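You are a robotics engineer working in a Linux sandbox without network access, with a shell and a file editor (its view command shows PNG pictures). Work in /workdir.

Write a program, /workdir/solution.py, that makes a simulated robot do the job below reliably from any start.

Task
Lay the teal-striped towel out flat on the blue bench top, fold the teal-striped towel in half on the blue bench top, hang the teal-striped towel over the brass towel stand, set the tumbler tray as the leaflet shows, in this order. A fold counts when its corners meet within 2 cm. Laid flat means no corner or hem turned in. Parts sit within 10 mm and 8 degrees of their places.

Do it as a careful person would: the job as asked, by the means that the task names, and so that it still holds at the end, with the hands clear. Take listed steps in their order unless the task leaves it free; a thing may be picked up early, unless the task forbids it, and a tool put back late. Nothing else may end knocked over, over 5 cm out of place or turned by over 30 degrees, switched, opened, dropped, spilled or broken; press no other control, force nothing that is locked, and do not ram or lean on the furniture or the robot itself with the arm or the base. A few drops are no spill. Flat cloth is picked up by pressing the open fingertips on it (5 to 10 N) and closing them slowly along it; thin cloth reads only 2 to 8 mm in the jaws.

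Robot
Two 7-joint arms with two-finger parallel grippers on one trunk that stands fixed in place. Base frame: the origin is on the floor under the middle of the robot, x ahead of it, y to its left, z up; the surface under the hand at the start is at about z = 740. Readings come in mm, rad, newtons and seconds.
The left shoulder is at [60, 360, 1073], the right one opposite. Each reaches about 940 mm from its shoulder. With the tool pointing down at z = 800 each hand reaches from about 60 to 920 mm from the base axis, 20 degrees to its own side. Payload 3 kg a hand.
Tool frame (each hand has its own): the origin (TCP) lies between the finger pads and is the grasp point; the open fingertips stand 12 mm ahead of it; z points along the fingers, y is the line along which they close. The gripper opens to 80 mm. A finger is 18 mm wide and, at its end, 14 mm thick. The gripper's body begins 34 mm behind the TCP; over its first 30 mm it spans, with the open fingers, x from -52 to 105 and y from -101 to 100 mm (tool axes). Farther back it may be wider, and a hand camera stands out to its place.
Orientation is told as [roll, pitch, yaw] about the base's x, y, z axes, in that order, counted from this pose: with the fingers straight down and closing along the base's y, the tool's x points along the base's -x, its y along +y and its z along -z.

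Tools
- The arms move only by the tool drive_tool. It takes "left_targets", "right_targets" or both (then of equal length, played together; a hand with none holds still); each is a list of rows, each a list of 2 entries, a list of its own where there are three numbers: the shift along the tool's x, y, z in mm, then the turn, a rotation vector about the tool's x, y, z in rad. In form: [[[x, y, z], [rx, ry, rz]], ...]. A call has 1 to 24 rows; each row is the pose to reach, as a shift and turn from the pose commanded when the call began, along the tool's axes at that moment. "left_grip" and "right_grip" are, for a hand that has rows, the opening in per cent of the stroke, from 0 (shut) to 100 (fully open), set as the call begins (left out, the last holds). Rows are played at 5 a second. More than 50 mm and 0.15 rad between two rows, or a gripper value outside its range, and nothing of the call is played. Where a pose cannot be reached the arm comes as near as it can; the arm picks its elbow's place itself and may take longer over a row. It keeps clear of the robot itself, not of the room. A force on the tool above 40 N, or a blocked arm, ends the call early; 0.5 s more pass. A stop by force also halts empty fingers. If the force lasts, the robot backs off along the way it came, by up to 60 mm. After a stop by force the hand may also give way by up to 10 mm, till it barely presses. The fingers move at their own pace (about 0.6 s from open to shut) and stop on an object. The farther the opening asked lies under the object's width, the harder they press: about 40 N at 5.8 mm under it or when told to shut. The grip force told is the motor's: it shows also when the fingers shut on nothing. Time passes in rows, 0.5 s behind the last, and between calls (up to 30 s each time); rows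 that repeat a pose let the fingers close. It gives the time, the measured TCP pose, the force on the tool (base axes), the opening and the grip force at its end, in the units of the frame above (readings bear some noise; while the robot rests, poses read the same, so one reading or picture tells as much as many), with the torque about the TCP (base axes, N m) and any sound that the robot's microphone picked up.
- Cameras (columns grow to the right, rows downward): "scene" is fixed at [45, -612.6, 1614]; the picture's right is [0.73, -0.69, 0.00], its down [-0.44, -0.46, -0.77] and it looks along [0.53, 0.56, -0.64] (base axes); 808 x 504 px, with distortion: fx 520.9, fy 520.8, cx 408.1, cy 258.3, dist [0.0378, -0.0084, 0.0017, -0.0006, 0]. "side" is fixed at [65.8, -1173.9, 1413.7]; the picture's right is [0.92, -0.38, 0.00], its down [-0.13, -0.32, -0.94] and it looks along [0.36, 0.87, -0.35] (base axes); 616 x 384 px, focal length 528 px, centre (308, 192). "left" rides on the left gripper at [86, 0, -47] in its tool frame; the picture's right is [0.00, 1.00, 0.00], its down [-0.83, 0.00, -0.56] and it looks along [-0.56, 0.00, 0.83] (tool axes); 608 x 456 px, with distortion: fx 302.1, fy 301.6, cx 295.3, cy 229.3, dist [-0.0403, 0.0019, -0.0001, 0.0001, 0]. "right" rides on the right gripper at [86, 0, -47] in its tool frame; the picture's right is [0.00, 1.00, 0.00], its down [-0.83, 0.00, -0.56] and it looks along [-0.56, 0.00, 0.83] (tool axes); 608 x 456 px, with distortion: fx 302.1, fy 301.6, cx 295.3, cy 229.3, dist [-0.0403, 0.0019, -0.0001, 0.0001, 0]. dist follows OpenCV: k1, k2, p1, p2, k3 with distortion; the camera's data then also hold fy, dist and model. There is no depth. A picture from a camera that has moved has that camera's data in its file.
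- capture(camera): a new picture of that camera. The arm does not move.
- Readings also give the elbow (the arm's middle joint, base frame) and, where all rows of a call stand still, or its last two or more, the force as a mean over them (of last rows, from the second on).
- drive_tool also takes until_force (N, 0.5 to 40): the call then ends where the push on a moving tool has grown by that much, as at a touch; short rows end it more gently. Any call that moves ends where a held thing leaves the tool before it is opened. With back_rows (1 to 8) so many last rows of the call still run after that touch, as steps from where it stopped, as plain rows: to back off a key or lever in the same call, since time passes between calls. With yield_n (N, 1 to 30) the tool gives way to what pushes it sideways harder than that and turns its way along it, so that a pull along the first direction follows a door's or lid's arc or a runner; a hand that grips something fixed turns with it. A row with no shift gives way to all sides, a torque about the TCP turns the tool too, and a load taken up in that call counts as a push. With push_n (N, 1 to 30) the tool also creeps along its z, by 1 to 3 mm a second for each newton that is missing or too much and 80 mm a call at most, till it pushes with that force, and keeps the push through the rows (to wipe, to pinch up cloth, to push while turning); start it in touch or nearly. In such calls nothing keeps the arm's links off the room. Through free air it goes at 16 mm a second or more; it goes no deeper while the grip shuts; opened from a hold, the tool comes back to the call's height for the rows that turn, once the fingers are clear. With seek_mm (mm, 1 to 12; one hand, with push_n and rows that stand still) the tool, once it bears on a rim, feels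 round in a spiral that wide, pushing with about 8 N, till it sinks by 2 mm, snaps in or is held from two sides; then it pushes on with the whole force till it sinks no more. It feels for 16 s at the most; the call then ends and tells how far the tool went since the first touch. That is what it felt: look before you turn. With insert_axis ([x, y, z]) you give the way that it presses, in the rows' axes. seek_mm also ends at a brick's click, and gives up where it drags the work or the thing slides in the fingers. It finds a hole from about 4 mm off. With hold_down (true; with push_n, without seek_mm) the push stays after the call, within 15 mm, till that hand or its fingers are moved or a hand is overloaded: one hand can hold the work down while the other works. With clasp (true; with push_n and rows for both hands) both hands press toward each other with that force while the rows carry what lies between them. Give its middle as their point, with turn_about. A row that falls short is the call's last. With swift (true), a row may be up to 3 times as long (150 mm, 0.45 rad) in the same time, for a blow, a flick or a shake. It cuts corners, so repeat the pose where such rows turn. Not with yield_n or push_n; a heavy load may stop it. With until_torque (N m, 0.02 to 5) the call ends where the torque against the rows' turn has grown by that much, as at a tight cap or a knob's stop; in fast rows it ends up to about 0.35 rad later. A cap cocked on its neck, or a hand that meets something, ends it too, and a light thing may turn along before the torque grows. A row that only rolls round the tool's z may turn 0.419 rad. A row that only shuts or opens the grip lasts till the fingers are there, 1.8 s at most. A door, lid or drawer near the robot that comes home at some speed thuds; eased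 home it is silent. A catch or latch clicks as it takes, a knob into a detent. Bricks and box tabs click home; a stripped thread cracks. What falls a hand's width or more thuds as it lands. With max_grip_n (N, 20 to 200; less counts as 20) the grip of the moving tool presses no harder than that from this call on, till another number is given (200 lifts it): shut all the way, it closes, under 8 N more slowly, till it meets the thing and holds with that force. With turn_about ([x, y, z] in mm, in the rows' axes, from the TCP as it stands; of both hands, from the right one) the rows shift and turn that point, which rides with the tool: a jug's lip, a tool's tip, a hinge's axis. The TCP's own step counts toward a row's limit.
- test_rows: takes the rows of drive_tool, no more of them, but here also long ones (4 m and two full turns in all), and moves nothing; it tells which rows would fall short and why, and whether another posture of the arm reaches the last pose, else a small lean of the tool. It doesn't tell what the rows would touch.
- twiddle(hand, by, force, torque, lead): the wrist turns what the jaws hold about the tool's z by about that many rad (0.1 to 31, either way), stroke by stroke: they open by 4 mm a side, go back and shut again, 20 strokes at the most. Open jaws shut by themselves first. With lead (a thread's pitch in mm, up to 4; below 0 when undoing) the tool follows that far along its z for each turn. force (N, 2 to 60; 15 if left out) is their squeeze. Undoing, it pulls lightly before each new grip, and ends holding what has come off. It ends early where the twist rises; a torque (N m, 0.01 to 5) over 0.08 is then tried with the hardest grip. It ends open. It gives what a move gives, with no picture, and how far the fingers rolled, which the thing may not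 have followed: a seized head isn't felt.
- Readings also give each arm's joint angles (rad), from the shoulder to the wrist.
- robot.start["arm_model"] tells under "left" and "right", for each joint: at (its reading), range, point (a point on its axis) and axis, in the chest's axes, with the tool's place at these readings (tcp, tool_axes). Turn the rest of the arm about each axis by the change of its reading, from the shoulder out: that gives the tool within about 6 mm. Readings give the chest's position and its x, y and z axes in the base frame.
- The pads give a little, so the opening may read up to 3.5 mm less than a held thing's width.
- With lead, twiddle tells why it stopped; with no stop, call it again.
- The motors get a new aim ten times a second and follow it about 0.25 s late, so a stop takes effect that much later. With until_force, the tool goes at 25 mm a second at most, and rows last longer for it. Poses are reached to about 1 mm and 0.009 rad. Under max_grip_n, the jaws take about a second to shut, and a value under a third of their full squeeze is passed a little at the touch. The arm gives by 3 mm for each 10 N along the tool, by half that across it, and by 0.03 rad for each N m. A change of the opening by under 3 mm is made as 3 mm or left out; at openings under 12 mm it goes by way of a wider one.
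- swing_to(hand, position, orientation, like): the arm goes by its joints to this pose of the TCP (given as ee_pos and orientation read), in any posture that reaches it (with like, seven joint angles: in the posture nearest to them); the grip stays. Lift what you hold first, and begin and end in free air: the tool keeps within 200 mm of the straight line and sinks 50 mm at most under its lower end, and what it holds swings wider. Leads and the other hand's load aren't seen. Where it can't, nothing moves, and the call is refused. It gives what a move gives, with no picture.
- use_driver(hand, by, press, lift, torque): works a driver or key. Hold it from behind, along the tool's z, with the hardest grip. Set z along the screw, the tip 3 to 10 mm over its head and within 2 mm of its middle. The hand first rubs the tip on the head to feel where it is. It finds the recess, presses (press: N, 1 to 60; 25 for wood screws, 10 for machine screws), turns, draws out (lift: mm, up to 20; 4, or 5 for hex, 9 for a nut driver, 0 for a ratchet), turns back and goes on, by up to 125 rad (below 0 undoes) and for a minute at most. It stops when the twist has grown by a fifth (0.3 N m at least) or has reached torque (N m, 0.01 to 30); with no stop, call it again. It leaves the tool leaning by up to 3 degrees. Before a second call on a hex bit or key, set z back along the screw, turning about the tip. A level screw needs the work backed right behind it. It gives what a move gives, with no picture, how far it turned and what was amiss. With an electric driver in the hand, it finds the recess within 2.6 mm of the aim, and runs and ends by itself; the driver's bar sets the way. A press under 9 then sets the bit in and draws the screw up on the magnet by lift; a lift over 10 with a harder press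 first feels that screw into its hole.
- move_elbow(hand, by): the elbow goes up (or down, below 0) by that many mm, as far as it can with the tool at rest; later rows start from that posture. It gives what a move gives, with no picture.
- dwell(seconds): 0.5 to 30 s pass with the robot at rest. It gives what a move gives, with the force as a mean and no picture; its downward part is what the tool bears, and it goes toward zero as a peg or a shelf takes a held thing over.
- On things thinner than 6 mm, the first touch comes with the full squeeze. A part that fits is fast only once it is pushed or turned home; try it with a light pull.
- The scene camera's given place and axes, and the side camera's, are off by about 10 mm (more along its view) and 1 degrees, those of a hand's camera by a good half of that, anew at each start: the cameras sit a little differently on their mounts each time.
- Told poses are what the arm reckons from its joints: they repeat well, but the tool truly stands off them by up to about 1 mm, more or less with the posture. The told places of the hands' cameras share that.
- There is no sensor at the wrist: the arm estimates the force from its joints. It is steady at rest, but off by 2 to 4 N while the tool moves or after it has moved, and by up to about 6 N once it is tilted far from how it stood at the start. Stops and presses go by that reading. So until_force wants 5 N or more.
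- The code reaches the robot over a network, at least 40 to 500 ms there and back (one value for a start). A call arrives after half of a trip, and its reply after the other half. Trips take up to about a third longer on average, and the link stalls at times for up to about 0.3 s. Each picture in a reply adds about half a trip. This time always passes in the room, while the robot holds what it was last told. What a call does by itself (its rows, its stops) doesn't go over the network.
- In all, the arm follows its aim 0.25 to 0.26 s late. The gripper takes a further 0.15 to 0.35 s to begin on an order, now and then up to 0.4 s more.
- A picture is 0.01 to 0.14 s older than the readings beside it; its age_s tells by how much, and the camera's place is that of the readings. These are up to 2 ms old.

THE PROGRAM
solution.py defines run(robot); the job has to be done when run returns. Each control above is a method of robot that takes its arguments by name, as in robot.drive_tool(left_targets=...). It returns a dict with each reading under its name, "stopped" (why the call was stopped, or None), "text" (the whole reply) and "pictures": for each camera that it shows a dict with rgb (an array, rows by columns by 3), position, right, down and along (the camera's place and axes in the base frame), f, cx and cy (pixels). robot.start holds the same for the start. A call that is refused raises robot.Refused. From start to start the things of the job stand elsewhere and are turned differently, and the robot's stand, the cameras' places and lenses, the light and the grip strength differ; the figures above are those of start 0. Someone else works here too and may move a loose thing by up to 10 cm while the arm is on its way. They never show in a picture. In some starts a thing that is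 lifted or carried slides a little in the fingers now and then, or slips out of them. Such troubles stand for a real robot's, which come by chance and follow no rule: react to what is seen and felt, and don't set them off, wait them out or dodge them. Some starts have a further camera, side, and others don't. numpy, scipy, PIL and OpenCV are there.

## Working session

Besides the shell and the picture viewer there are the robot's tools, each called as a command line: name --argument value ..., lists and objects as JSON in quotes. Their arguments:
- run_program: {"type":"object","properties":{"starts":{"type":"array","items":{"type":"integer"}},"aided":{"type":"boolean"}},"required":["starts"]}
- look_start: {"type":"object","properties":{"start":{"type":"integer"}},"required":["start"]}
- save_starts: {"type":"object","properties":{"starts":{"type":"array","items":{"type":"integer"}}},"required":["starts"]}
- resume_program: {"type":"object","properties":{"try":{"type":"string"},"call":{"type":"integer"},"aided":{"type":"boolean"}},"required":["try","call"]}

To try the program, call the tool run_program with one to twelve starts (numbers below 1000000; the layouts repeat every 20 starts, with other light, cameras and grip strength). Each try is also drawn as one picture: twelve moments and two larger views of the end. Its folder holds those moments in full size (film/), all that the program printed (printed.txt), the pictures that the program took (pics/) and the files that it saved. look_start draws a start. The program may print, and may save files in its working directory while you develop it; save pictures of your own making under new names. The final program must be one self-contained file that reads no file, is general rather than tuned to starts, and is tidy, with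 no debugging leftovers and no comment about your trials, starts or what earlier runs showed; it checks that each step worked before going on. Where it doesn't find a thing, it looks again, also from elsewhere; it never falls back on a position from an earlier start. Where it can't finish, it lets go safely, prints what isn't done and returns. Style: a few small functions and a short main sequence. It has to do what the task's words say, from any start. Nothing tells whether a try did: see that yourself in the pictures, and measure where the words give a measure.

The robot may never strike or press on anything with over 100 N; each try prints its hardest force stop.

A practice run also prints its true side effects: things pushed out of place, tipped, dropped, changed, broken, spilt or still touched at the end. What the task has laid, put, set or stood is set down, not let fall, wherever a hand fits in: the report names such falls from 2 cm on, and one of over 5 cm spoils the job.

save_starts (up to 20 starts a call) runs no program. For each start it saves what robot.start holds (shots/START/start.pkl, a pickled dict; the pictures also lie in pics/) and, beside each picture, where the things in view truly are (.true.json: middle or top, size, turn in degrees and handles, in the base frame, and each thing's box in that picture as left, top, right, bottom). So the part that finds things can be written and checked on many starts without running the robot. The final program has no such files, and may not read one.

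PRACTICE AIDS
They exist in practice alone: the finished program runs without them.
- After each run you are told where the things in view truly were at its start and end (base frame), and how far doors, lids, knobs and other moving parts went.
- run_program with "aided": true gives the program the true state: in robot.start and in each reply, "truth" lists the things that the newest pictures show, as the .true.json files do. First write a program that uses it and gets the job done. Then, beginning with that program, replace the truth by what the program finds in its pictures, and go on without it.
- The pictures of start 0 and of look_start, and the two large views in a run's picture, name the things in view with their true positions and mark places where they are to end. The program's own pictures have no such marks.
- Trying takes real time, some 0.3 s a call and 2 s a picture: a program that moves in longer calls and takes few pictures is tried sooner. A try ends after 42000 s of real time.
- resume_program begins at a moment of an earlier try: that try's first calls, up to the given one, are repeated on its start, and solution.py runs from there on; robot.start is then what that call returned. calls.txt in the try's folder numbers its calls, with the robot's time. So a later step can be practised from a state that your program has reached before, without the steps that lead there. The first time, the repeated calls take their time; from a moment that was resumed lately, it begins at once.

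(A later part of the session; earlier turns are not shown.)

```bash
cd /workdir && grep -v '^  File\|^Traceback\|^    [a-z_]* *=\|^    raise\|^    return\|\^\^' runs/142_start1524/log.txt | awk '/towel done/{f=1} f' | cut -c1-230 | head -120
```

```text
[281.2] towel done ['corners'] 0
    search tray or mat -> [ 430.4 -276.    82.8] 0.87
    locate mat [ 425. -323.    0.] 24 -> [0. 0. 0.] 0.00
    locate mat [ 596. -207.   20.] 12 -> [ 595.1 -206.4   20.5] 0.93
[297.8] pick_up mat  L [ 420.  450. 1120.   -0.   -0.  -33.] 80.0 R [ 595. -206.  920.    0.    0.   21.] 5.0 cpu 0.0
    [305.4] stop/sound: stopped in row 9 (right hand): the force on the tool changed by as much as was asked; the commanded pose now lies on the row's line, as far along as the tool got []
[305.4] set_down  L [ 420.  450. 1120.   -0.   -0.  -33.] 80.0 R [ 430. -332.  800.   43.    0.   30.] 5.0 cpu 0.1
[311.9] lay_mat  L [ 420.  449. 1119.   -0.   -0.  -33.] 80.0 R [ 438. -346.  879.   43.    0.   30.] 76.0 cpu 0.1
    search tray or mat -> [ 429.9 -276.    82.9] 0.87
    locate mat [ 424. -323.    0.] 24 -> [ 422.3 -324.4    0. ] 0.71
    search tray or mat -> [ 430.1 -275.7   82.9] 0.87
    locate mat [ 436. -229.    0.] 24 -> [0. 0. 0.] 0.00
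    locate mat [ 596. -207.   20.] 12 -> [ 585.6 -209.4   21.3] 0.13
    locate mat [ 611. -249.   20.] 12 -> [ 610.2 -248.1   20.6] 0.93
[334.6] pick_up mat  L [ 420.  450. 1120.   -0.   -0.  -33.] 80.0 R [ 610. -248.  920.   -0.    0.   21.] 5.0 cpu 0.0
    [342.1] stop/sound: stopped in row 10 (right hand): the force on the tool changed by as much as was asked; the commanded pose now lies on the row's line, as far along as the tool got []
[342.1] set_down  L [ 420.  450. 1120.   -0.   -0.  -33.] 80.0 R [ 442. -239.  798.   43.   -0.   30.] 5.1 cpu 0.1
[348.6] lay_mat  L [ 420.  450. 1120.   -0.   -0.  -33.] 80.0 R [ 450. -253.  876.   43.    0.   30.] 76.1 cpu 0.1
    search tray or mat -> [ 430.3 -275.8   83.4] 0.85
    locate mat [ 436. -229.    0.] 24 -> [ 434.4 -233.     0. ] 0.65
    search tray or mat -> [ 429.9 -275.7   83.4] 0.86
    search green -> [ 578.  -370.5   30.3] 0.66
    search green -> [ 562.9 -379.7   57.6] 0.87
    search green -> [ 555.6 -384.6   64.3] 0.85
    locate green [ 563. -380.   30.] 15 -> [ 562.8 -379.7   51.3] 0.85
[369.3] pick_up green  L [ 420.  450. 1120.   -0.   -0.  -33.] 80.0 R [ 562. -380.  853.    0.   15.   30.] 49.9 cpu 0.0
    [371.5] stop/sound: stopped in row 5 (right hand): the held thing left the tool; the commanded pose is now the measured one []
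[371.5] SETBACK stopped in row 5 (right hand): the held thing left the tool; the commanded pose is now the measured one glass_step>set_down>go>move
[371.5] Traceback (most recent call last):
    if step(cell, *args):
    set_down(cell, [hand_pose(spot, MAT_TOP + GLASS_GRIP, yaw, pitch) for yaw in YAWS], 72)
    self.move({hand: routes[hand]}, None if self.load and hand == "right" else opening)
<run_path>.Setback: stopped in row 5 (right hand): the held thing left the tool; the commanded pose is now the measured one

    search tray or mat -> [ 430.3 -276.9   82.8] 0.84
    search green -> [ 339.3 -228.7  293.7] 0.02
    search green -> [0. 0. 0.] 0.00
    search green -> [0. 0. 0.] 0.00
    search green -> [0. 0. 0.] 0.00
    search green -> [ 588.9 -322.8  111.9] 0.50
    search green -> [ 578.3 -316.4  110.2] 0.50
    search green -> [0. 0. 0.] 0.00
    search green -> [0. 0. 0.] 0.00
    search green -> [0. 0. 0.] 0.00
    search green -> [0. 0. 0.] 0.00
    search green -> [ 597.  -359.6  143.7] 0.41
    search green -> [ 588.5 -360.5   72.2] 0.51
[401.8] SETBACK the green was not found glass_step>find
[401.8] Traceback (most recent call last):
    if step(cell, *args):
    if find(cell, colour, models, 160)[0] == 0:
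<run_path>.Setback: the green was not found

[406.9] lay_down  L [ 420.  450. 1120.   -0.   -0.  -33.] 80.0 R [ 382. -312. 1084.    0.   -1.   30.] 80.0 cpu 0.0
    search tray or mat -> [ 431.3 -276.    83.4] 0.86
    search green -> [0. 0. 0.] 0.00
    search green -> [ 587.6 -354.7  305.5] 0.49
    search green -> [ 575.5 -343.3  303.3] 0.50
    search green -> [0. 0. 0.] 0.00
    search green -> [0. 0. 0.] 0.00
    search green -> [ 601.6 -368.6  329.1] 0.43
    search green -> [0. 0. 0.] 0.00
    search green -> [ 570.4 -388.   193.3] 0.51
    search green -> [ 585.9 -359.1   75.1] 0.51
    search green -> [0. 0. 0.] 0.00
    search green -> [0. 0. 0.] 0.00
    search green -> [0. 0. 0.] 0.00
[426.4] SETBACK the green was not found glass_step>find
[426.4] Traceback (most recent call last):
    if step(cell, *args):
    if find(cell, colour, models, 160)[0] == 0:
<run_path>.Setback: the green was not found

[431.5] lay_down  L [ 420.  450. 1120.   -0.   -0.  -33.] 80.0 R [ 489. -356. 1084.    0.   -1.  105.] 80.0 cpu 0.0
    search tray or mat -> [ 430.1 -276.    82.8] 0.85
    search green -> [0. 0. 0.] 0.00
    search green -> [ 607.6 -366.2  332.5] 0.41
    search green -> [ 579.1 -398.1  190.4] 0.52
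    search green -> [0. 0. 0.] 0.00
    search green -> [ 568.8 -385.7  194.2] 0.50
    search green -> [ 558.6 -383.   194.3] 0.50
    search green -> [0. 0. 0.] 0.00
    search green -> [0. 0. 0.] 0.00
    search green -> [0. 0. 0.] 0.00
    search green -> [0. 0. 0.] 0.00
    search green -> [ 595.4 -325.4  110.1] 0.51
    search green -> [ 585.2 -319.1  110.4] 0.51
[450.6] SETBACK the green was not found glass_step>find
[450.6] Traceback (most recent call last):
    if step(cell, *args):
    if find(cell, colour, models, 160)[0] == 0:
<run_path>.Setback: the green was not found

[455.7] lay_down  L [ 420.  450. 1120.   -0.   -0.  -33.] 80.0 R [ 397. -197. 1083.    0.   -1.  -45.] 80.0 cpu 0.0
    search tray or mat -> [ 429.9 -275.9   82.8] 0.86
    search green -> [0. 0. 0.] 0.00
    search green -> [ 591.7 -356.5   34.4] 0.47
    search green -> [ 555.6 -380.4  200.7] 0.48
    search green -> [0. 0. 0.] 0.00
    search green -> [0. 0. 0.] 0.00
    search green -> [0. 0. 0.] 0.00
    search green -> [0. 0. 0.] 0.00
    search green -> [ 592.8 -324.   109.2] 0.51
    search green -> [ 582.4 -317.5  109.1] 0.52
    search green -> [0. 0. 0.] 0.00
    search green -> [0. 0. 0.] 0.00
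    search green -> [0. 0. 0.] 0.00
[478.1] SETBACK the green was not found glass_step>find
[478.1] Traceback (most recent call last):
    if step(cell, *args):
    if find(cell, colour, models, 160)[0] == 0:
<run_path>.Setback: the green was not found

[483.2] lay_down  L [ 420.  450. 1120.   -0.   -0.  -33.] 80.0 R [ 440. -356. 1084.    0.   -1.   75.] 80.0 cpu 0.0
    search tray or mat -> [ 430.3 -276.8   82.9] 0.85
    search brown -> [ 699.5 -365.6  103.5] 0.70
    search brown -> [ 704.5 -382.8  130.2] 0.93
    search brown -> [ 707.  -391.2  135.4] 0.92
    locate brown [ 705. -383.   30.] 15 -> [ 702.4 -379.4   46.6] 0.83
[503.7] pick_up brown  L [ 420.  450. 1120.   -0.   -0.  -33.] 80.0 R [ 702. -379.  853.   -0.   15.   30.] 50.6 cpu 0.0
```

View /workdir/runs/142_start1524/film.png

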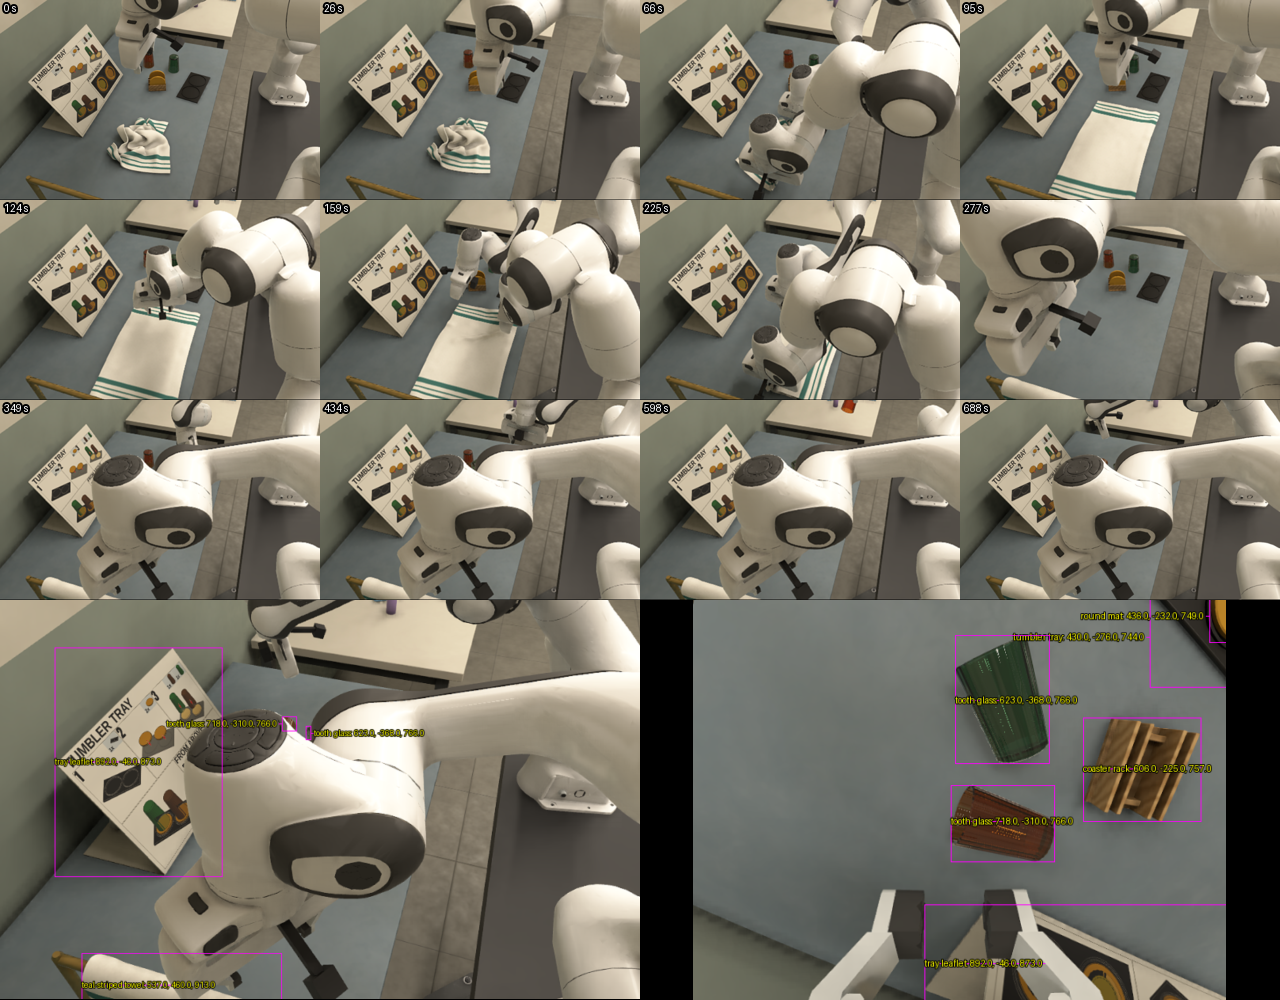

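```bash
cd /workdir && grep -v '^  File\|Traceback\|^    [a-z_]* *=\|^    raise\|^    return\|\^\^' runs/142_start1532/log.txt | cut -c1-260 | head -150
```

```text
[  8.8] CHECKPOINT survey
    locate teal [ 446.  248. -102.] 240 -> [446.8 191.3 -79.9] 0.86
    locate teal [446.  48.  78.] 240 -> [520.1  -9.3  98. ] 0.71
    locate teal [ 446.  248. -102.] 240 -> [551.2 193.6 -62.3] 0.47
    locate teal [ 446.  248. -102.] 240 -> [552.2 193.8 -62.5] 0.47
    locate teal [446.  48.  78.] 240 -> [506.4  -9.7  79.1] 0.42
    locate teal [446.  48.  78.] 240 -> [506.1  -9.7  79.2] 0.42
[ 19.6] flat [0.86, 0.71, 0.47, 0.42] [300. 304. 304. 300.] [447. 191. 520.  -9. 552. 194. 506. -10.]
[ 19.6] plan_flat corners [486. 143.   0.] L [ 402.  148. 1134.    0.    9.   -0.] 0.0 R [ 420. -450. 1119.    0.   -1.   33.] 80.0 cpu 0.0
    locate striped [ 446.  248. -102.] 240 -> [448.  187.1 -88.1] 0.88
    locate striped [446.  48.  78.] 240 -> [521.   -7.   99.8] 0.85
    locate striped [448. 187. -88.] 30 -> [447.1 188.3 -79.3] 1.00
[ 28.9] touch 3.9 [0. 0.]
[ 31.9] pinch left  L [449. 188. 756.   0.  -0. -79.] 4.0 R [ 420. -450. 1120.    0.   -1.   33.] 80.0 cpu 0.1
    locate striped [521.  33.  78.] 160 -> [516.1  -6.   89.6] 0.92
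    locate striped [516.  -6.  90.] 30 -> [514.4  -6.   91.8] 0.99
    [44.8] stop/sound: stopped in row 15 (right hand): the force on the tool changed by as much as was asked; the commanded pose now lies on the row's line, as far along as the tool got []
[ 44.8] touch 7.2 [-1. 10.]
[ 52.0] missed right [515.  -2. 760.  -0.  10.  92.] [514.  -6.  92.] 0.9
    locate striped [514.  -6.  92.] 30 -> [494.   -5.   77.2] 0.99
    locate striped [494.  -5.  77.] 30 -> [495.4  -3.4  81.2] 1.00
[ 62.0] touch 5.2 [-0. -0.]
[ 69.3] pinch right  L [519. 314. 826.  -0.   0. -90.] 3.7 R [500.  -1. 756.  -0.  -0.  81.] 4.0 cpu 0.5
[ 69.3] take_near_edge  L [519. 314. 826.  -0.   0. -90.] 3.7 R [500.  -1. 756.  -0.  -0.  81.] 4.0 cpu 1.1
    [76.1] stop/sound: stopped in row 13 (right hand): the held thing left the tool; the commanded pose is now the measured one []
[ 76.1] SETBACK stopped in row 13 (right hand): the held thing left the tool; the commanded pose is now the measured one flat_step>lay_anew>spread>carry>move
    if step(cell, *args):
    spread(cell, place)
<run_path>.Setback: stopped in row 13 (right hand): the held thing left the tool; the commanded pose is now the measured one

[ 93.4] trail left  L [446. 308. 840.   0.  -0. -90.] 3.7 R [ 419. -302. 1119.    0.    0.   32.] 79.4 cpu 0.1
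[ 99.3] put_down  L [422. 308. 807.   0.   0. -90.] 43.7 R [ 420. -302. 1119.    0.    0.   32.] 79.4 cpu 0.0
[ 99.3] lay_down  L [422. 308. 807.   0.   0. -90.] 43.7 R [ 420. -302. 1119.    0.    0.   32.] 79.4 cpu 0.1
    locate teal [ 446.  248. -102.] 240 -> [480.6 352.4 -59.4] 0.52
    locate teal [ 446.  248. -102.] 240 -> [473.3 350.1 -31.7] 0.52
    locate teal [446.  48.  78.] 240 -> [415.2 112.2 130. ] 0.96
    locate teal [ 446.  248. -102.] 240 -> [470.5 343.4 -51.6] 0.77
    locate teal [446.  48.  78.] 240 -> [407.6 111.7 113. ] 0.65
[110.5] flat [0.52, 0.96, 0.77, 0.65] [263. 272. 272. 263.] [473. 350. 415. 112. 471. 343. 408. 112.]
    locate teal [767.  32. 130.] 50 -> [0. 0. 0.] 0.00
    locate striped [767.  32. 130.] 70 -> [0. 0. 0.] 0.00
    locate teal [700. -49. 152.] 50 -> [0. 0. 0.] 0.00
    locate striped [700. -49. 152.] 70 -> [0. 0. 0.] 0.00
    locate teal [275. 518. 288.] 50 -> [0. 0. 0.] 0.00
    locate striped [275. 518. 288.] 70 -> [0. 0. 0.] 0.00
    locate teal [224. 564. 318.] 50 -> [0. 0. 0.] 0.00
    locate striped [224. 564. 318.] 70 -> [0. 0. 0.] 0.00
    locate teal [749.  16. 127.] 50 -> [0. 0. 0.] 0.00
    locate striped [749.  16. 127.] 70 -> [0. 0. 0.] 0.00
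    locate teal [695. -75. 144.] 50 -> [0. 0. 0.] 0.00
    locate striped [695. -75. 144.] 70 -> [0. 0. 0.] 0.00
    locate teal [150. 451. 307.] 50 -> [0. 0. 0.] 0.00
    locate striped [150. 451. 307.] 70 -> [0. 0. 0.] 0.00
    locate teal [755. 544. 215.] 50 -> [0. 0. 0.] 0.00
    locate striped [755. 544. 215.] 70 -> [0. 0. 0.] 0.00
[110.5] plan_flat diagonal [486. 133.   0.] L [ 451.  150. 1138.   -0.   16.    0.] 0.0 R [ 420. -450. 1120.   -0.   -0.   32.] 79.4 cpu 0.0
    locate striped [411. 107. 104.] 30 -> [414.6 104.1 110. ] 1.00
[120.8] touch 4.0 [0. 0.]
[124.2] pinch left  L [417. 103. 755.   0.  -0. -70.] 4.3 R [ 420. -450. 1120.   -0.   -0.   32.] 79.4 cpu 0.1
[124.2] take_any_end left L [417. 103. 755.   0.  -0. -70.] 4.3 R [ 420. -450. 1120.   -0.   -0.   32.] 79.4 cpu 0.2
[139.0] trail left  L [446. 307. 840.  -0.  -0. -90.] 4.3 R [ 420. -302. 1120.    0.    0.   32.] 79.4 cpu 0.1
    locate striped [446.  38.  90.] 150 -> [396.5 183.4 123.5] 1.00
    no reach: right hand would fall short: row 2, 3, 4, 5 (row 2: the arm would meet the other arm; short by 71.0 mm and 0.96 rad; another posture of the arm reaches the last pose)
    no reach: right hand would fall short: row 2, 3, 4, 5 (row 2: the arm would meet the other arm; short by 71.0 mm and 0.96 rad; another posture of the arm reaches the last pose)
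    no reach: right hand would fall short: row 3, 4, 5, 6 (row 3: the arm would meet the other arm; short by 70.0 mm and 0.96 rad; another posture of the arm reaches the last pose)
    no reach: right hand would fall short: row 2, 3, 4, 5 (row 2: the arm would meet the other arm; short by 77.0 mm and 1.012 rad; another posture of the arm reaches the last pose)
    no reach: right hand would fall short: row 2, 3, 4, 5 (row 2: the arm would meet the other arm; short by 77.0 mm and 1.012 rad; another posture of the arm reaches the last pose)
    no reach: right hand would fall short: row 3, 4, 5, 6 (row 3: the arm would meet the other arm; short by 68.0 mm and 0.89 rad; another posture of the arm reaches the last pose)
    no reach: right hand would fall short: row 4, 5, 6 (row 4: joint 7 at its end (1 is at the shoulder); short by 11.0 mm and 0.367 rad; another posture of the arm reaches the last pose)
    no reach: right hand would fall short: row 4, 5, 6 (row 4: joint 7 at its end (1 is at the shoulder); short by 11.0 mm and 0.367 rad; another posture of the arm reaches the last pose)
    no reach: right hand would fall short: row 4, 5, 6, 7 (row 4: the arm would meet the other arm; short by 31.0 mm and 1.117 rad; another posture of the arm reaches the last pose)
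    no reach: right hand would fall short: row 4, 5, 6 (row 4: joint 7 at its end (1 is at the shoulder); short by 18.0 mm and 0.611 rad; another posture of the arm reaches the last pose)
    no reach: right hand would fall short: row 4, 5, 6 (row 4: joint 7 at its end (1 is at the shoulder); short by 18.0 mm and 0.611 rad; another posture of the arm reaches the last pose)
    no reach: right hand would fall short: row 4, 5, 6, 7 (row 4: the arm would meet the other arm; short by 43.0 mm and 1.501 rad; another posture of the arm reaches the last pose)
    [159.1] stop/sound: stopped in row 14 (right hand): the force on the tool changed by as much as was asked; the commanded pose now lies on the row's line, as far along as the tool got []
[159.1] touch 6.8 [ 0. 30.]
[162.9] slide right  L [446. 307. 840.  -0.  -0. -90.] 4.3 R [487. 127. 842.  -0.  30. -40.] 0.0 cpu 0.2
    no reach: right hand would fall short: row 3, 4, 5, 6, 7, 8 (row 3: the arm would meet the other arm; short by 12.0 mm and 0.698 rad; another posture of the arm reaches the last pose)
    no reach: right hand would fall short: row 3, 4, 5, 6, 7, 8 (row 3: the arm would meet the other arm; short by 12.0 mm and 0.698 rad; another posture of the arm reaches the last pose)
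    no reach: right hand would fall short: row 4, 5, 6, 7, 8 (row 4: joint 7 at its end (1 is at the shoulder); short by 6.0 mm and 1.71 rad; another posture of the arm reaches the last pose)
    no reach: right hand would fall short: row 3, 4, 5, 6, 7, 8 (row 3: the arm would meet the other arm; short by 15.0 mm and 0.75 rad; another posture of the arm reaches the last pose)
    no reach: right hand would fall short: row 3, 4, 5, 6, 7, 8 (row 3: the arm would meet the other arm; short by 15.0 mm and 0.75 rad; another posture of the arm reaches the last pose)
    no reach: right hand would fall short: row 4, 5, 6, 7, 8 (row 4: joint 7 at its end (1 is at the shoulder); short by 9.0 mm and 2.059 rad; another posture of the arm reaches the last pose)
    no reach: right hand would fall short: row 3, 4, 5, 6, 7, 8 (row 3: the arm would meet the other arm; short by 9.0 mm and 0.628 rad; another posture of the arm reaches the last pose)
    no reach: right hand would fall short: row 3, 4, 5, 6, 7, 8 (row 3: the arm would meet the other arm; short by 9.0 mm and 0.628 rad; another posture of the arm reaches the last pose)
    no reach: right hand would fall short: row 4, 5, 6, 7, 8 (row 4: joint 7 at its end (1 is at the shoulder); short by 5.0 mm and 1.763 rad; another posture of the arm reaches the last pose)
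    no reach: right hand would fall short: row 3, 4, 5, 6, 7, 8 (row 3: the arm would meet the other arm; short by 16.0 mm and 0.663 rad; another posture of the arm reaches the last pose)
    no reach: right hand would fall short: row 3, 4, 5, 6, 7, 8 (row 3: the arm would meet the other arm; short by 16.0 mm and 0.663 rad; another posture of the arm reaches the last pose)
    no reach: right hand would fall short: row 5, 6, 7, 8 (row 5: the arm would meet the other arm; short by 21.0 mm and 4.381 rad; another posture of the arm reaches the last pose)
    no reach: right hand would fall short: row 4, 5, 6 (row 4: joint 7 at its end (1 is at the shoulder); short by 15.0 mm and 0.524 rad; another posture of the arm reaches the last pose)
    no reach: right hand would fall short: row 4, 5, 6 (row 4: joint 7 at its end (1 is at the shoulder); short by 15.0 mm and 0.524 rad; another posture of the arm reaches the last pose)
    no reach: right hand would fall short: row 4, 5, 6, 7 (row 4: joint 7 at its end (1 is at the shoulder); short by 16.0 mm and 0.576 rad; another posture of the arm reaches the last pose)
    no reach: right hand would fall short: row 4, 5, 6 (row 4: joint 7 at its end (1 is at the shoulder); short by 8.0 mm and 0.262 rad; another posture of the arm reaches the last pose)
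    no reach: right hand would fall short: row 4, 5, 6 (row 4: joint 7 at its end (1 is at the shoulder); short by 8.0 mm and 0.262 rad; another posture of the arm reaches the last pose)
    no reach: right hand would fall short: row 4, 5, 6, 7 (row 4: joint 7 at its end (1 is at the shoulder); short by 12.0 mm and 0.436 rad; another posture of the arm reaches the last pose)
    no reach: right hand would fall short: row 2, 3, 4 (row 2: the arm would meet the other arm; short by 45.0 mm and 0.646 rad; another posture of the arm reaches the last pose)
    no reach: right hand would fall short: row 2, 3, 4 (row 2: the arm would meet the other arm; short by 45.0 mm and 0.646 rad; another posture of the arm reaches the last pose)
    no reach: right hand would fall short: row 2, 3, 4, 5 (row 2: joint 7 at its end (1 is at the shoulder); short by 40.0 mm and 0.611 rad; another posture of the arm reaches the last pose)
    locate striped [443. 165. 124.] 30 -> [407.  190.5  92.6] 0.76
    [178.8] ODD flat_step>lay_anew>take_diagonal>take_lowest_corner>pinch_loose>pinch>go>unwind ['right hand out of reach, approached as far as the arm can: row 1 (row 1: the arm would meet the other arm; short by 18.0 mm and 0.0 rad)']
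    no reach: right hand would fall short: row 1, 2, 3, 4, 5, 6, 7, 8, 9, 10 (row 1: the arm would meet the other arm; short by 132.0 mm and 0.0 rad; another posture of the arm reaches the last pose)
    no reach: right hand would fall short: row 1, 2, 3, 4, 5, 6, 7, 8, 9, 10 (row 1: the arm would meet the other arm; short by 132.0 mm and 0.0 rad; another posture of the arm reaches the last pose)
    no reach: right hand would fall short: row 1, 2, 3, 4, 5, 6, 7, 8, 9, 10 (row 1: the arm would meet the other arm; short by 212.0 mm and 0.0 rad; another posture of the arm reaches the last pose)
    no reach: right hand would fall short: row 1, 2, 3, 4, 5, 6, 7, 8, 9, 10 (row 1: the arm would meet the other arm; short by 132.0 mm and 0.0 rad; another posture of the arm reaches the last pose)
    no reach: right hand would fall short: row 1, 2, 3, 4, 5, 6, 7, 8, 9, 10 (row 1: the arm would meet the other arm; short by 132.0 mm and 0.0 rad; another posture of the arm reaches the last pose)
    no reach: right hand would fall short: row 1, 2, 3, 4, 5, 6, 7, 8, 9, 10 (row 1: the arm would meet the other arm; short by 212.0 mm and 0.0 rad; another posture of the arm reaches the last pose)
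    no reach: right hand would fall short: row 1, 2, 3, 4, 5, 6, 7, 8, 9, 10 (row 1: the arm would meet the other arm; short by 132.0 mm and 0.0 rad; another posture of the arm reaches the last pose)
    no reach: right hand would fall short: row 1, 2, 3, 4, 5, 6, 7, 8, 9, 10 (row 1: the arm would meet the other arm; short by 132.0 mm and 0.0 rad; another posture of the arm reaches the last pose)
    no reach: right hand would fall short: row 1, 2, 3, 4, 5, 6, 7, 8, 9, 10 (row 1: the arm would meet the other arm; short by 212.0 mm and 0.0 rad; another posture of the arm reaches the last pose)
    no reach: right hand would fall short: row 1, 2, 3, 4, 5, 6, 7, 8, 9, 10 (row 1: the arm would meet the other arm; short by 132.0 mm and 0.0 rad; another posture of the arm reaches the last pose)
    no reach: right hand would fall short: row 1, 2, 3, 4, 5, 6, 7, 8, 9, 10 (row 1: the arm would meet the other arm; short by 132.0 mm and 0.0 rad; another posture of the arm reaches the last pose)
    no reach: right hand would fall short: row 1, 2, 3, 4, 5, 6, 7, 8, 9, 10 (row 1: the arm would meet the other arm; short by 212.0 mm and 0.0 rad; another posture of the arm reaches the last pose)
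    no reach: right hand would fall short: row 1, 2, 3, 4, 5, 6, 7, 8, 9, 10 (row 1: the arm would meet the other arm; short by 132.0 mm and 0.0 rad; another posture of the arm reaches the last pose)
    no reach: right hand would fall short: row 1, 2, 3, 4, 5, 6, 7, 8, 9, 10 (row 1: the arm would meet the other arm; short by 132.0 mm and 0.0 rad; another posture of the arm reaches the last pose)
    no reach: right hand would fall short: row 1, 2, 3, 4, 5, 6, 7, 8, 9, 10 (row 1: the arm would meet the other arm; short by 212.0 mm and 0.0 rad; another posture of the arm reaches the last pose)
    no reach: right hand would fall short: row 1, 2, 3, 4, 5, 6, 7, 8, 9, 10 (row 1: the arm would meet the other arm; short by 132.0 mm and 0.0 rad; another posture of the arm reaches the last pose)
    no reach: right hand would fall short: row 1, 2, 3, 4, 5, 6, 7, 8, 9, 10 (row 1: the arm would meet the other arm; short by 132.0 mm and 0.0 rad; another posture of the arm reaches the last pose)
    no reach: right hand would fall short: row 1, 2, 3, 4, 5, 6, 7, 8, 9, 10 (row 1: the arm would meet the other arm; short by 212.0 mm and 0.0 rad; another posture of the arm reaches the last pose)
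    no reach: right hand would fall short: row 1, 2, 3, 4, 5, 6, 7, 8, 9, 10 (row 1: the arm would meet the other arm; short by 132.0 mm and 0.0 rad; another posture of the arm reaches the last pose)
    no reach: right hand would fall short: row 1, 2, 3, 4, 5, 6, 7, 8, 9, 10 (row 1: the arm would meet the other arm; short by 132.0 mm and 0.0 rad; another posture of the arm reaches the last pose)
    no reach: right hand would fall short: row 1, 2, 3, 4, 5, 6, 7, 8, 9, 10 (row 1: the arm would meet the other arm; short by 212.0 mm and 0.0 rad; another posture of the arm reaches the last pose)
    no reach: right hand would fall short: row 1, 2, 3, 4, 5, 6, 7, 8 (row 1: the arm would meet the other arm; short by 132.0 mm and 0.0 rad; another posture of the arm reaches the last pose)
    no reach: right hand would fall short: row 1, 2, 3, 4, 5, 6, 7, 8 (row 1: the arm would meet the other arm; short by 132.0 mm and 0.0 rad; another posture of the arm reaches the last pose)
    no reach: right hand would fall short: row 1, 2, 3, 4, 5, 6, 7, 8 (row 1: the arm would meet the other arm; short by 212.0 mm and 0.0 rad; another posture of the arm reaches the last pose)
    no reach: right hand would fall short: row 1, 2, 3, 4, 5, 6, 7, 8 (row 1: the arm would meet the other arm; short by 132.0 mm and 0.0 rad; another posture of the arm reaches the last pose)
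    no reach: right hand would fall short: row 1, 2, 3, 4, 5, 6, 7, 8 (row 1: the arm would meet the other arm; short by 132.0 mm and 0.0 rad; another posture of the arm reaches the last pose)
    no reach: right hand would fall short: row 1, 2, 3, 4, 5, 6, 7, 8 (row 1: the arm would meet the other arm; short by 212.0 mm and 0.0 rad; another posture of the arm reaches the last pose)
    no reach: right hand would fall short: row 1, 2, 3, 4, 5, 6, 7, 8, 9, 10 (row 1: the arm would meet the other arm; short by 132.0 mm and 0.0 rad; another posture of the arm reaches the last pose)
    no reach: right hand would fall short: row 1, 2, 3, 4, 5, 6, 7, 8, 9, 10 (row 1: the arm would meet the other arm; short by 132.0 mm and 0.0 rad; another posture of the arm reaches the last pose)
    no reach: right hand would fall short: row 1, 2, 3, 4, 5, 6, 7, 8, 9, 10 (row 1: the arm would meet the other arm; short by 212.0 mm and 0.0 rad; another posture of the arm reaches the last pose)
    [185.1] ODD flat_step>lay_anew>take_diagonal>take_lowest_corner>pinch_loose>slide>go>unwind ['right hand out of reach, approached as far as the arm can: row 1 (row 1: the arm would meet the other arm; short by 42.0 mm and 0.0 rad)']
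    no reach: right hand would fall short: row 1, 2, 3, 4, 5, 6, 7, 8, 9, 10 (row 1: the arm would meet the other arm; short by 133.0 mm and 0.0 rad; another posture of the arm reaches the last pose)
    no reach: right hand would fall short: row 1, 2, 3, 4, 5, 6, 7, 8, 9, 10 (row 1: the arm would meet the other arm; short by 133.0 mm and 0.0 rad; another posture of the arm reaches the last pose)
    no reach: right hand would fall short: row 1, 2, 3, 4, 5, 6, 7, 8, 9, 10 (row 1: the arm would meet the other arm; short by 213.0 mm and 0.0 rad; another posture of the arm reaches the last pose)
    no reach: right hand would fall short: row 1, 2, 3, 4, 5, 6, 7, 8, 9, 10 (row 1: the arm would meet the other arm; short by 133.0 mm and 0.0 rad; another posture of the arm reaches the last pose)
    no reach: right hand would fall short: row 1, 2, 3, 4, 5, 6, 7, 8, 9, 10 (row 1: the arm would meet the other arm; short by 133.0 mm and 0.0 rad; another posture of the arm reaches the last pose)
    no reach: right hand would fall short: row 1, 2, 3, 4, 5, 6, 7, 8, 9, 10 (row 1: the arm would meet the other arm; short by 213.0 mm and 0.0 rad; another posture of the arm reaches the last pose)
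    no reach: right hand would fall short: row 1, 2, 3, 4, 5, 6, 7, 8, 9, 10 (row 1: the arm would meet the other arm; short by 133.0 mm and 0.0 rad; another posture of the arm reaches the last pose)
    no reach: right hand would fall short: row 1, 2, 3, 4, 5, 6, 7, 8, 9, 10 (row 1: the arm would meet the other arm; short by 133.0 mm and 0.0 rad; another posture of the arm reaches the last pose)
    no reach: right hand would fall short: row 1, 2, 3, 4, 5, 6, 7, 8, 9, 10 (row 1: the arm would meet the other arm; short by 213.0 mm and 0.0 rad; another posture of the arm reaches the last pose)
    no reach: right hand would fall short: row 1, 2, 3, 4, 5, 6, 7, 8, 9, 10 (row 1: the arm would meet the other arm; short by 133.0 mm and 0.0 rad; another posture of the arm reaches the last pose)
    no reach: right hand would fall short: row 1, 2, 3, 4, 5, 6, 7, 8, 9, 10 (row 1: the arm would meet the other arm; short by 133.0 mm and 0.0 rad; another posture of the arm reaches the last pose)
    no reach: right hand would fall short: row 1, 2, 3, 4, 5, 6, 7, 8, 9, 10 (row 1: the arm would meet the other arm; short by 213.0 mm and 0.0 rad; another posture of the arm reaches the last pose)
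    no reach: right hand would fall short: row 1, 2, 3, 4, 5, 6, 7, 8, 9, 10 (row 1: the arm would meet the other arm; short by 133.0 mm and 0.0 rad; another posture of the arm reaches the last pose)
    no reach: right hand would fall short: row 1, 2, 3, 4, 5, 6, 7, 8, 9, 10 (row 1: the arm would meet the other arm; short by 133.0 mm and 0.0 rad; another posture of the arm reaches the last pose)
    no reach: right hand would fall short: row 1, 2, 3, 4, 5, 6, 7, 8, 9, 10 (row 1: the arm would meet the other arm; short by 213.0 mm and 0.0 rad; another posture of the arm reaches the last pose)
    no reach: right hand would fall short: row 1, 2, 3, 4, 5, 6, 7, 8, 9, 10 (row 1: the arm would meet the other arm; short by 133.0 mm and 0.0 rad; another posture of the arm reaches the last pose)
    no reach: right hand would fall short: row 1, 2, 3, 4, 5, 6, 7, 8, 9, 10 (row 1: the arm would meet the other arm; short by 133.0 mm and 0.0 rad; another posture of the arm reaches the last pose)
    no reach: right hand would fall short: row 1, 2, 3, 4, 5, 6, 7, 8, 9, 10 (row 1: the arm would meet the other arm; short by 213.0 mm and 0.0 rad; another posture of the arm reaches the last pose)
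    no reach: right hand would fall short: row 1, 2, 3, 4, 5, 6, 7, 8, 9, 10 (row 1: the arm would meet the other arm; short by 133.0 mm and 0.0 rad; another posture of the arm reaches the last pose)
```

```bash
cd /workdir && cat src/p3.py; sed -n 1,260p src/p4.py
```

```text
# ------------------------------------------------------------------ the survey

def stand_shape():
    feet = [ring(26, BENCH + 5) + [x, 0, 0] for x in (-RAIL_LENGTH / 2, RAIL_LENGTH / 2)]
    return np.concatenate([stand_points(24) + offset for offset in 9 * np.r_[np.eye(3), -np.eye(3)]] + feet)


def leaflet_shape(half_width):
    across, up = lattice(np.linspace(-half_width, half_width, 30), np.linspace(0, LEAFLET_HEIGHT, 18)).T
    return np.column_stack([up * LEAFLET_SLOPE, across, BENCH + up])


def rack_shape(slots):
    return np.concatenate([outline(40, 36, BENCH + 40), mat_arcs(slots, MAT_RADIUS)])


def tray_shape():
    return lattice(np.linspace(-100, 100, 14), np.linspace(-53, 53, 8), [BENCH + 9])


Thing = namedtuple("Thing", "model yaws shape")
THINGS = {"stand": Thing(stand_model(), range(-15, 16, 3), stand_shape()),
          "tray": Thing(tray_model(), range(0, 180, 10), tray_shape()),
          "rack": Thing(rack_model(SLOTS), range(-90, 90, 10), rack_shape(SLOTS)),
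          "green": Thing(glass_model("green"), (0,), glass_points()),
          "brown": Thing(glass_model("brown"), (0,), glass_points())}

SURVEY = [{"left": [viewpoint([520, 150], 560)], "right": [viewpoint([570, -300], 560)]},
          {"left": [viewpoint([600, 330], 520, 35, 25)], "right": [viewpoint([600, -380], 500, -35, 25)]},
          {"left": [viewpoint([620, 40], 480, -60, 32)], "right": [viewpoint([620, -200], 480, 60, 32)]}]


def bench_spots(cell):
    """Spots of the bench that are not behind the leaflet."""
    spots = lattice(np.arange(cell.front, cell.front + 520, 4), np.arange(-720, 620, 4))
    leaflet = cell.places["leaflet"]
    depth, across = ((spots - leaflet[:2]) @ unit(leaflet[2] + turn) for turn in (0, 90))
    return spots[(depth < 0) | (abs(across) > 220)]


def survey(cell):
    """Look over the bench, calibrate the hand cameras on it and find every thing but the towel."""
    shots = []
    aside = 40 * min(cell.setbacks, 1) * unit(100 * cell.setbacks)
    for paths in [None] + SURVEY:
        if paths:
            cell.move({hand: shifted(paths[hand], *aside) for hand in HANDS}, 80, hold=1)
        shots += [(hand, cell.picture(hand), cell.pose(hand)) for hand in HANDS]
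    cell.mounts, points = calibrate([shot[:2] for shot in shots])
    cell.tints = {hand: bench_tint([View(picture) for _, picture, _ in shots[i::2]])
                  for i, hand in enumerate(HANDS)}
    views = [View(picture, cell.mounts[hand]).classify(cell.tints[hand], pose, 80)
             for hand, picture, pose in shots]
    cell.front = find_front(views[2:4])
    leaflet, half_width = find_leaflet(points, cell.front)
    cell.shapes["leaflet"] = leaflet_shape(half_width)
    cell.note("leaflet", leaflet)
    for name, thing in THINGS.items():
        match = search(views, thing.model, bench_spots(cell), thing.yaws)[0]
        if match.score < 0.3:
            raise Setback("the %s was not found" % name)
        cell.note(name, match.place)
    cell.towel = free_middle(cell)
    return True


def free_middle(cell):
    """The middle of the free part of the bench, beside the stand."""
    return np.array([max(cell.front + 130, 380), cell.places["stand"][1] - 310, 0])


def recheck(cell, view):
    """Follow up loose things that a view shows to have been moved."""
    for name in ("tray", "rack", "green", "brown"):
        thing, place = THINGS[name], cell.places[name]
        if score([view], thing.model.cues, place) < 0.3:
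            match = search([view], thing.model, around(place, 120, 4), thing.yaws)[0]
            if match.score > 0.55:
                cell.note(name, match.place)


def overview(cell, xy, distance=470):
    """The left camera's view of a spot from above, with the right arm and the fingers out of its way."""
    cell.park("right")
    ways = [[viewpoint(xy, distance - less, yaw, tilt, 10)]
            for less in (0, 60) for yaw in (0, -30) for tilt in np.roll((15, 22, 8), cell.setbacks)]
    cell.go("left", ways, 0, "look at the towel")
    cell.relax("left")
    view = cell.look("left")
    recheck(cell, view)
    return view


def peek(cell, hand, xy):
    """A hand camera's close view of a spot, from that hand's side."""
    ways = [[viewpoint(xy, distance, -SIDE[hand] * yaw, 24)] for distance in (300, 380) for yaw in (75, 45, 105, 15)]
    cell.go(hand, ways, 0, "look at the towel")
    return cell.look(hand)


# ------------------------------------------------------------ handling cloth

# A place of the towel to pinch: how it looks, the hand's yaw against the place's, the fingers'
# opening before the pinch, how far the hand moves along the place's x while they shut, and the
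# least thickness that they must then hold.
Grasp = namedtuple("Grasp", "model place turn opening drag least", defaults=(36, 0, 2))
# One hand's way as it trails the towel toward its own side: y, height and the hand's pitch.
TRAIL = [(-130, 570, -45), (130, 320, -15), (160, 100, 0)]
SKIM = 1.8                                 # fingertips would jar on the bare bench, and stay this far over it


def both(place, along, z, gap, left=(0, 0), right=(0, 0)):
    """Poses of both hands, `gap` apart across a place's x, cameras outward, with (roll, pitch)."""
    spots = put([[along, gap / 2, z], [along, -gap / 2, z]], place)
    return np.array([[*spots[0], *left, place[2] - 90], [*spots[1], *right, place[2] + 90]])


def split(waypoints, names=HANDS):
    return dict(zip(names, np.swapaxes(waypoints, 0, 1)))


def held(cell):
    """The place midway between the hands, and the gap between them."""
    left, right = cell.poses()[:, :2]
    return np.array([*(left + right) / 2, wrap(bearing(left - right) - 90)]), np.linalg.norm(left - right)


def path_room(cell, waypoints, opening=20):
    paths = split(between(waypoints, 30))
    return min(cell.clearance(hand, paths[hand], opening, ["tray", "gripper"]) for hand in HANDS)


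def carry(cell, waypoints, step=30, least=1, **options):
    """Move both hands, which must still hold the towel afterwards."""
    touched = cell.move(split(waypoints), step=step, **options)
    if min(map(cell.width, HANDS)) < least:
        raise Setback("the towel slipped out of the fingers")
    return touched


def approach(hand, place, turn=0, pitch=0):
    """The hand's way down to cloth that lies at a place, ending just over it."""
    height = CLOTH + 9 * abs(np.sin(np.radians(pitch)))
    tips = hand_pose(place, height, wrap(place[2] + turn, MID_YAW[hand]), pitch)
    return np.array([backed_off(tips, distance) for distance in (112, 50, 17)])


def tip_height(pose, opening):
    """How far the lower fingertip is above the bench."""
    return pose[2] - abs(axes_of(pose)[2]) @ [9, opening / 2 + 14, 12] - BENCH


def press(cell, hand, shifts, opening, force, **options):
    """Move the fingertips by these shifts, pressed straight down unless the bench is bare under
    them. One jolt, as they meet something hard, is let pass."""
    pose = cell.pose(hand)
    path = {hand: [shifted(pose, *shift) for shift in shifts]}
    if tip_height(pose, cell.width(hand)) > SKIM + 1:
        options.update(push_n=force, insert_axis=(-axes_of(pose)[2]).tolist())
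    with suppress(Setback):
        return cell.move(path, opening, **options)
    cell.move(path, opening, **options)


def touch_down(cell, hand, way, opening, force):
    """Follow an approach, slowly at its end, until the fingertips press on what lies there."""
    lowest = shifted(way[2], dz=SKIM - tip_height(way[2], opening))
    cell.move({hand: way[1:2]})
    cell.move({hand: [way[2], lowest]}, step=3, until_force=10)
    DEBUG(cell, "touch %.1f" % tip_height(cell.pose(hand), cell.width(hand)), cell.pose(hand)[3:5])
    press(cell, hand, [(0, 0)], opening, force, hold=1)


def relocate(view, grasp, span, least=0.5):
    place, fit = locate([view], grasp.model, grasp.place, span, 24)
    if fit < least:
        raise Setback("the towel is not where it was seen")
    return grasp._replace(place=place)


def inward(view, place):
    """The direction from a place at the towel's edge to its bulk."""
    circle = ring(40, CLOTH)
    return unit(bearing(shown([view], "cloth", circle + [*place[:2], 0]) @ circle))


def close_on(cell, hand, way, grasp, force):
    """Go down to the cloth and shut the fingers along it; tells whether they hold it."""
    drag = grasp.drag * unit(grasp.place[2])
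    touch_down(cell, hand, way, grasp.opening, force)
    press(cell, hand, [drag], 0, force, step=6, hold=3, max_grip_n=200)
    if cell.width(hand) > grasp.least:
        cell.pinching.add(hand)
        return True
    DEBUG(cell, "missed", hand, cell.pose(hand), grasp.place, cell.width(hand))
    if cell.width(hand) > 1:               # too little: spread out again what was gathered
        press(cell, hand, [-drag], grasp.opening, 7, step=6, hold=2)
    cell.move({hand: [backed_off(cell.pose(hand), 40)]}, grasp.opening)
    return False


def pinch(cell, hand, grasp, pitches=(0, 10, 20, 30), twists=(0, 20, -20)):
    """Pinch the cloth after a close look at it. A leaning hand takes it farther from its edge;
    so does one that has missed, which also presses harder."""
    misses = 0
    for _ in range(6):
        ways = [approach(hand, grasp.place, grasp.turn + twist, pitch) for twist in twists for pitch in pitches]
        way = cell.go(hand, ways, grasp.opening, "pinch the towel", enough=12)
        view = cell.look(hand)
        expected, grasp = grasp.place, relocate(view, grasp, 30)
        dx, dy, turn = grasp.place - expected
        if np.hypot(dx, dy) < 12 and abs(turn) < 15:
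            way = shifted(way, *((3 * misses + 7 * ramp(way[0, 4], 10, 30)) * inward(view, grasp.place)))
            if close_on(cell, hand, way + [dx, dy, 0, 0, 0, turn], grasp, 12 if misses else 10):
                return
            misses += 1
    raise Setback("the fingers did not catch the towel")


def slide(cell, hand, strokes, opening, force=7, step=12, turns=(0, -25, 25, -65, 65, -105, 105), over=()):
    """Press the fingertips on something flat and draw them along the first stroke that has room."""
    def way(stroke, turn, pitch):
        downs = [approach(hand, [*spot, MID_YAW[hand]], turn, pitch) for spot in stroke]
        return np.array([*downs[0], *(down[-1] for down in downs[1:]), downs[-1][0]])

    ways = [way(stroke, turn, pitch) for stroke in strokes for turn in turns for pitch in (0, 15, 30, 42)]
    way = cell.go(hand, ways, opening, "slide it", over, 10)
    touch_down(cell, hand, way, opening, force)
    press(cell, hand, (way[3:-1] - way[2])[:, :2], opening, force, step=step)
    cell.move({hand: way[-1:]})


def pinch_loose(cell, hand, grasp):
    """Pinch cloth that lies loosely, along either thread; if the hand has no room, draw the cloth clear."""
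    for _ in range(3):
        with suppress(OutOfReach):
            return pinch(cell, hand, grasp, twists=(0, 90, -90, 20, -20, 70, -70))
        shift = 50 * unit(bearing(free_middle(cell) + [40, 0, 0] - grasp.place))
        spots = put([[along, 0, 0] for along in range(0, 126, 25)], grasp.place)[:, :2]
        slide(cell, hand, [(spot, spot + shift) for spot in spots], 0)
        grasp = grasp._replace(place=grasp.place + [*shift, 0])
    raise Setback("there is no room to pinch the towel")


def release(cell, outward, names=HANDS):
    """Let go of corners so that they fall outward, and rise."""
    away = shifted(cell.poses(names), *(22 * outward))
    cell.pinching -= set(names)
    with suppress(OutOfReach):
        cell.move(split([away], names), 44, step=5)
        cell.move(split([shifted(away, dz=35)], names))


def trail(cell, hand):
    """Let the towel hang from one hand and lay it across the bench, its lowest corner first."""
    side, cell.towel = SIDE[hand], free_middle(cell)
    cell.park(OTHER[hand], cell.towel[1])
    way = [hand_pose(cell.towel[:2] + [0, side * y], BENCH + z, -90 * side, pitch) for y, z, pitch in TRAIL]
    if cell.pose(hand)[2] < BENCH + 90:
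        cell.move({hand: [backed_off(cell.pose(hand), 90)]})
    cell.move({hand: cell.route(hand, way) or way[:1]}, step=30, hold=4)
    cell.move({hand: way[1:]}, step=20)


def put_down(cell, names):
    """Lower the cloth in these hands to the bench and let go of it."""
    poses = cell.poses(names)
    poses[:, 2] = CLOTH + 28
    cell.move(split([poses], names), step=5, until_force=8)
    release(cell, -unit(0), names)


def lay_down(cell):
    """After a setback: lay what the hands still hold of the towel on the free part of the bench."""
    names = [hand for hand in HANDS if hand in cell.pinching and cell.width(hand) > 1]
    if not names:
        return
    heights = cell.poses(names)[:, 2] - BENCH
    if heights.max() > 120 and len(names) == 1:
        trail(cell, names[0])
    elif heights.max() > 120:
        cell.towel, gap = free_middle(cell), min(held(cell)[1], 300)
        with suppress(OutOfReach):
            cell.move(split([shifted(cell.poses(), dz=max(400 - heights.min(), 0))]), step=25)
        cell.move(split([both(cell.towel, 120, BENCH + 400, gap), both(cell.towel, -30, BENCH + 100, gap)]), step=25)
    put_down(cell, names)


# ------------------------------------------------------------ laying it flat

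# The towel's own frame has x across it and y along it. Its corners by their signs:
CORNERS = NEAR_LEFT, NEAR_RIGHT, FAR_LEFT, FAR_RIGHT = (-1, 1), (-1, -1), (1, 1), (1, -1)
HALF_TOWEL = np.array([TOWEL_WIDTH, TOWEL_LENGTH]) / 2
HEM_GAP, EDGE_GAP = 2 * (HALF_TOWEL - INSET)  # between the corners' pinch points
BLUNT = 12                                 # a corner that lacks more of its tip is turned in
# The hands' way as they lay the towel down toward the robot: x in its frame, z and their lean back.
LAY = [(185, 1030, 20), (145, 1002, 20), (20, 885, 10), (-75, 800, 0), (-103, 772, 0)]
# The opened fingers' shifts after that, which brush the edge flat: in x, inward and in z.
SWEEP = [(-25, 4, -8), (-52, 7, -10), (-28, 7, 35)]


def side_of(corner):
    return -corner[0] * corner[1]


def find_corner(view, make_model, corner, middle, span=240):
    """The best match for one corner of a towel that lies round a spot, if possible with its hem aside."""
    guess = np.array([*(middle[:2] + [0, 100 * corner[1]]), -90 * corner[1] - 12])
    for turn in (32, 80):
        match = locate([view], make_model(side_of(corner)), guess, span, turn)
        if match.score > 0.6:
            break
    return match


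def slack(spots):
    """For each corner and each other one, the shift away from it that a flat towel calls for."""
    flat = np.array(CORNERS) * (HALF_TOWEL - INSET)
    spans = spots[:, None] - spots
    lengths = np.linalg.norm(spans, axis=2)
    short = np.maximum(np.linalg.norm(flat[:, None] - flat, axis=2) - lengths, 0)
    return spans * (short / np.maximum(lengths, 1))[..., None]


def bluntness(view, place, side):
    """How much is missing from the tip of a corner that ought to be square."""
    ticks = np.arange(-18, 60, 1.5)
    points = put(patch(side, ticks, ticks), place)
    mask = (shown([view], "cloth", points) > 0.5).reshape(len(ticks), -1)
    parts = cv2.connectedComponents(cv2.morphologyEx(mask.astype(np.uint8), cv2.MORPH_CLOSE, None))[1].ravel()
    cloth = points[parts == np.bincount(parts, mask.ravel()).argmax(), :2]
    u, v = (cloth @ -unit(place[2] + turn + np.arange(-20, 21, 4)) for turn in (0, 90 * side))
    return (u.max(0) + v.max(0) - (u + v).max(0)).min()


def bench_room(cell, places, without=()):
    """How far the flat towel, at each place, keeps from the things on the bench and from its edge."""
    points = cell.obstacles(without)
    offsets = points[None, points[:, 2] < BENCH + 45, :2] - places[:, None, :2]
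    local = np.stack([(offsets * unit(places[:, 2] + turn).T[:, None]).sum(-1) for turn in (0, 90)], -1)
    to_edge = put(outline(*HALF_TOWEL, 0, 2), places)[..., 0].min(1) - cell.front
    return np.minimum(box_distance(local, -HALF_TOWEL, HALF_TOWEL).min(1), to_edge)


def lay_path(cell, place, gap=434):
    """The left hand leans away from the rail, the right one from its own shoulder, as far as needed."""
    left, right = both(place, LAY[-1][0], 0, gap)[:, :2]
    left_pitch = np.interp(cell.places["stand"][1] - left[1], [75, 92, 112, 132], [45, 35, 20, 0])
    right_pitch = np.interp(apart(right, SHOULDER["right"]), [250, 320], [30, 0])
    return [both(place, along, z, gap, (lean, left_pitch), (-lean, right_pitch)) for along, z, lean in LAY]


def sweep_path(poses):
    left, right = poses
    return [np.array([shifted(left, dx, -dy, dz), shifted(right, dx, dy, dz)]) for dx, dy, dz in SWEEP]


def plan_flat(cell, lift):
```

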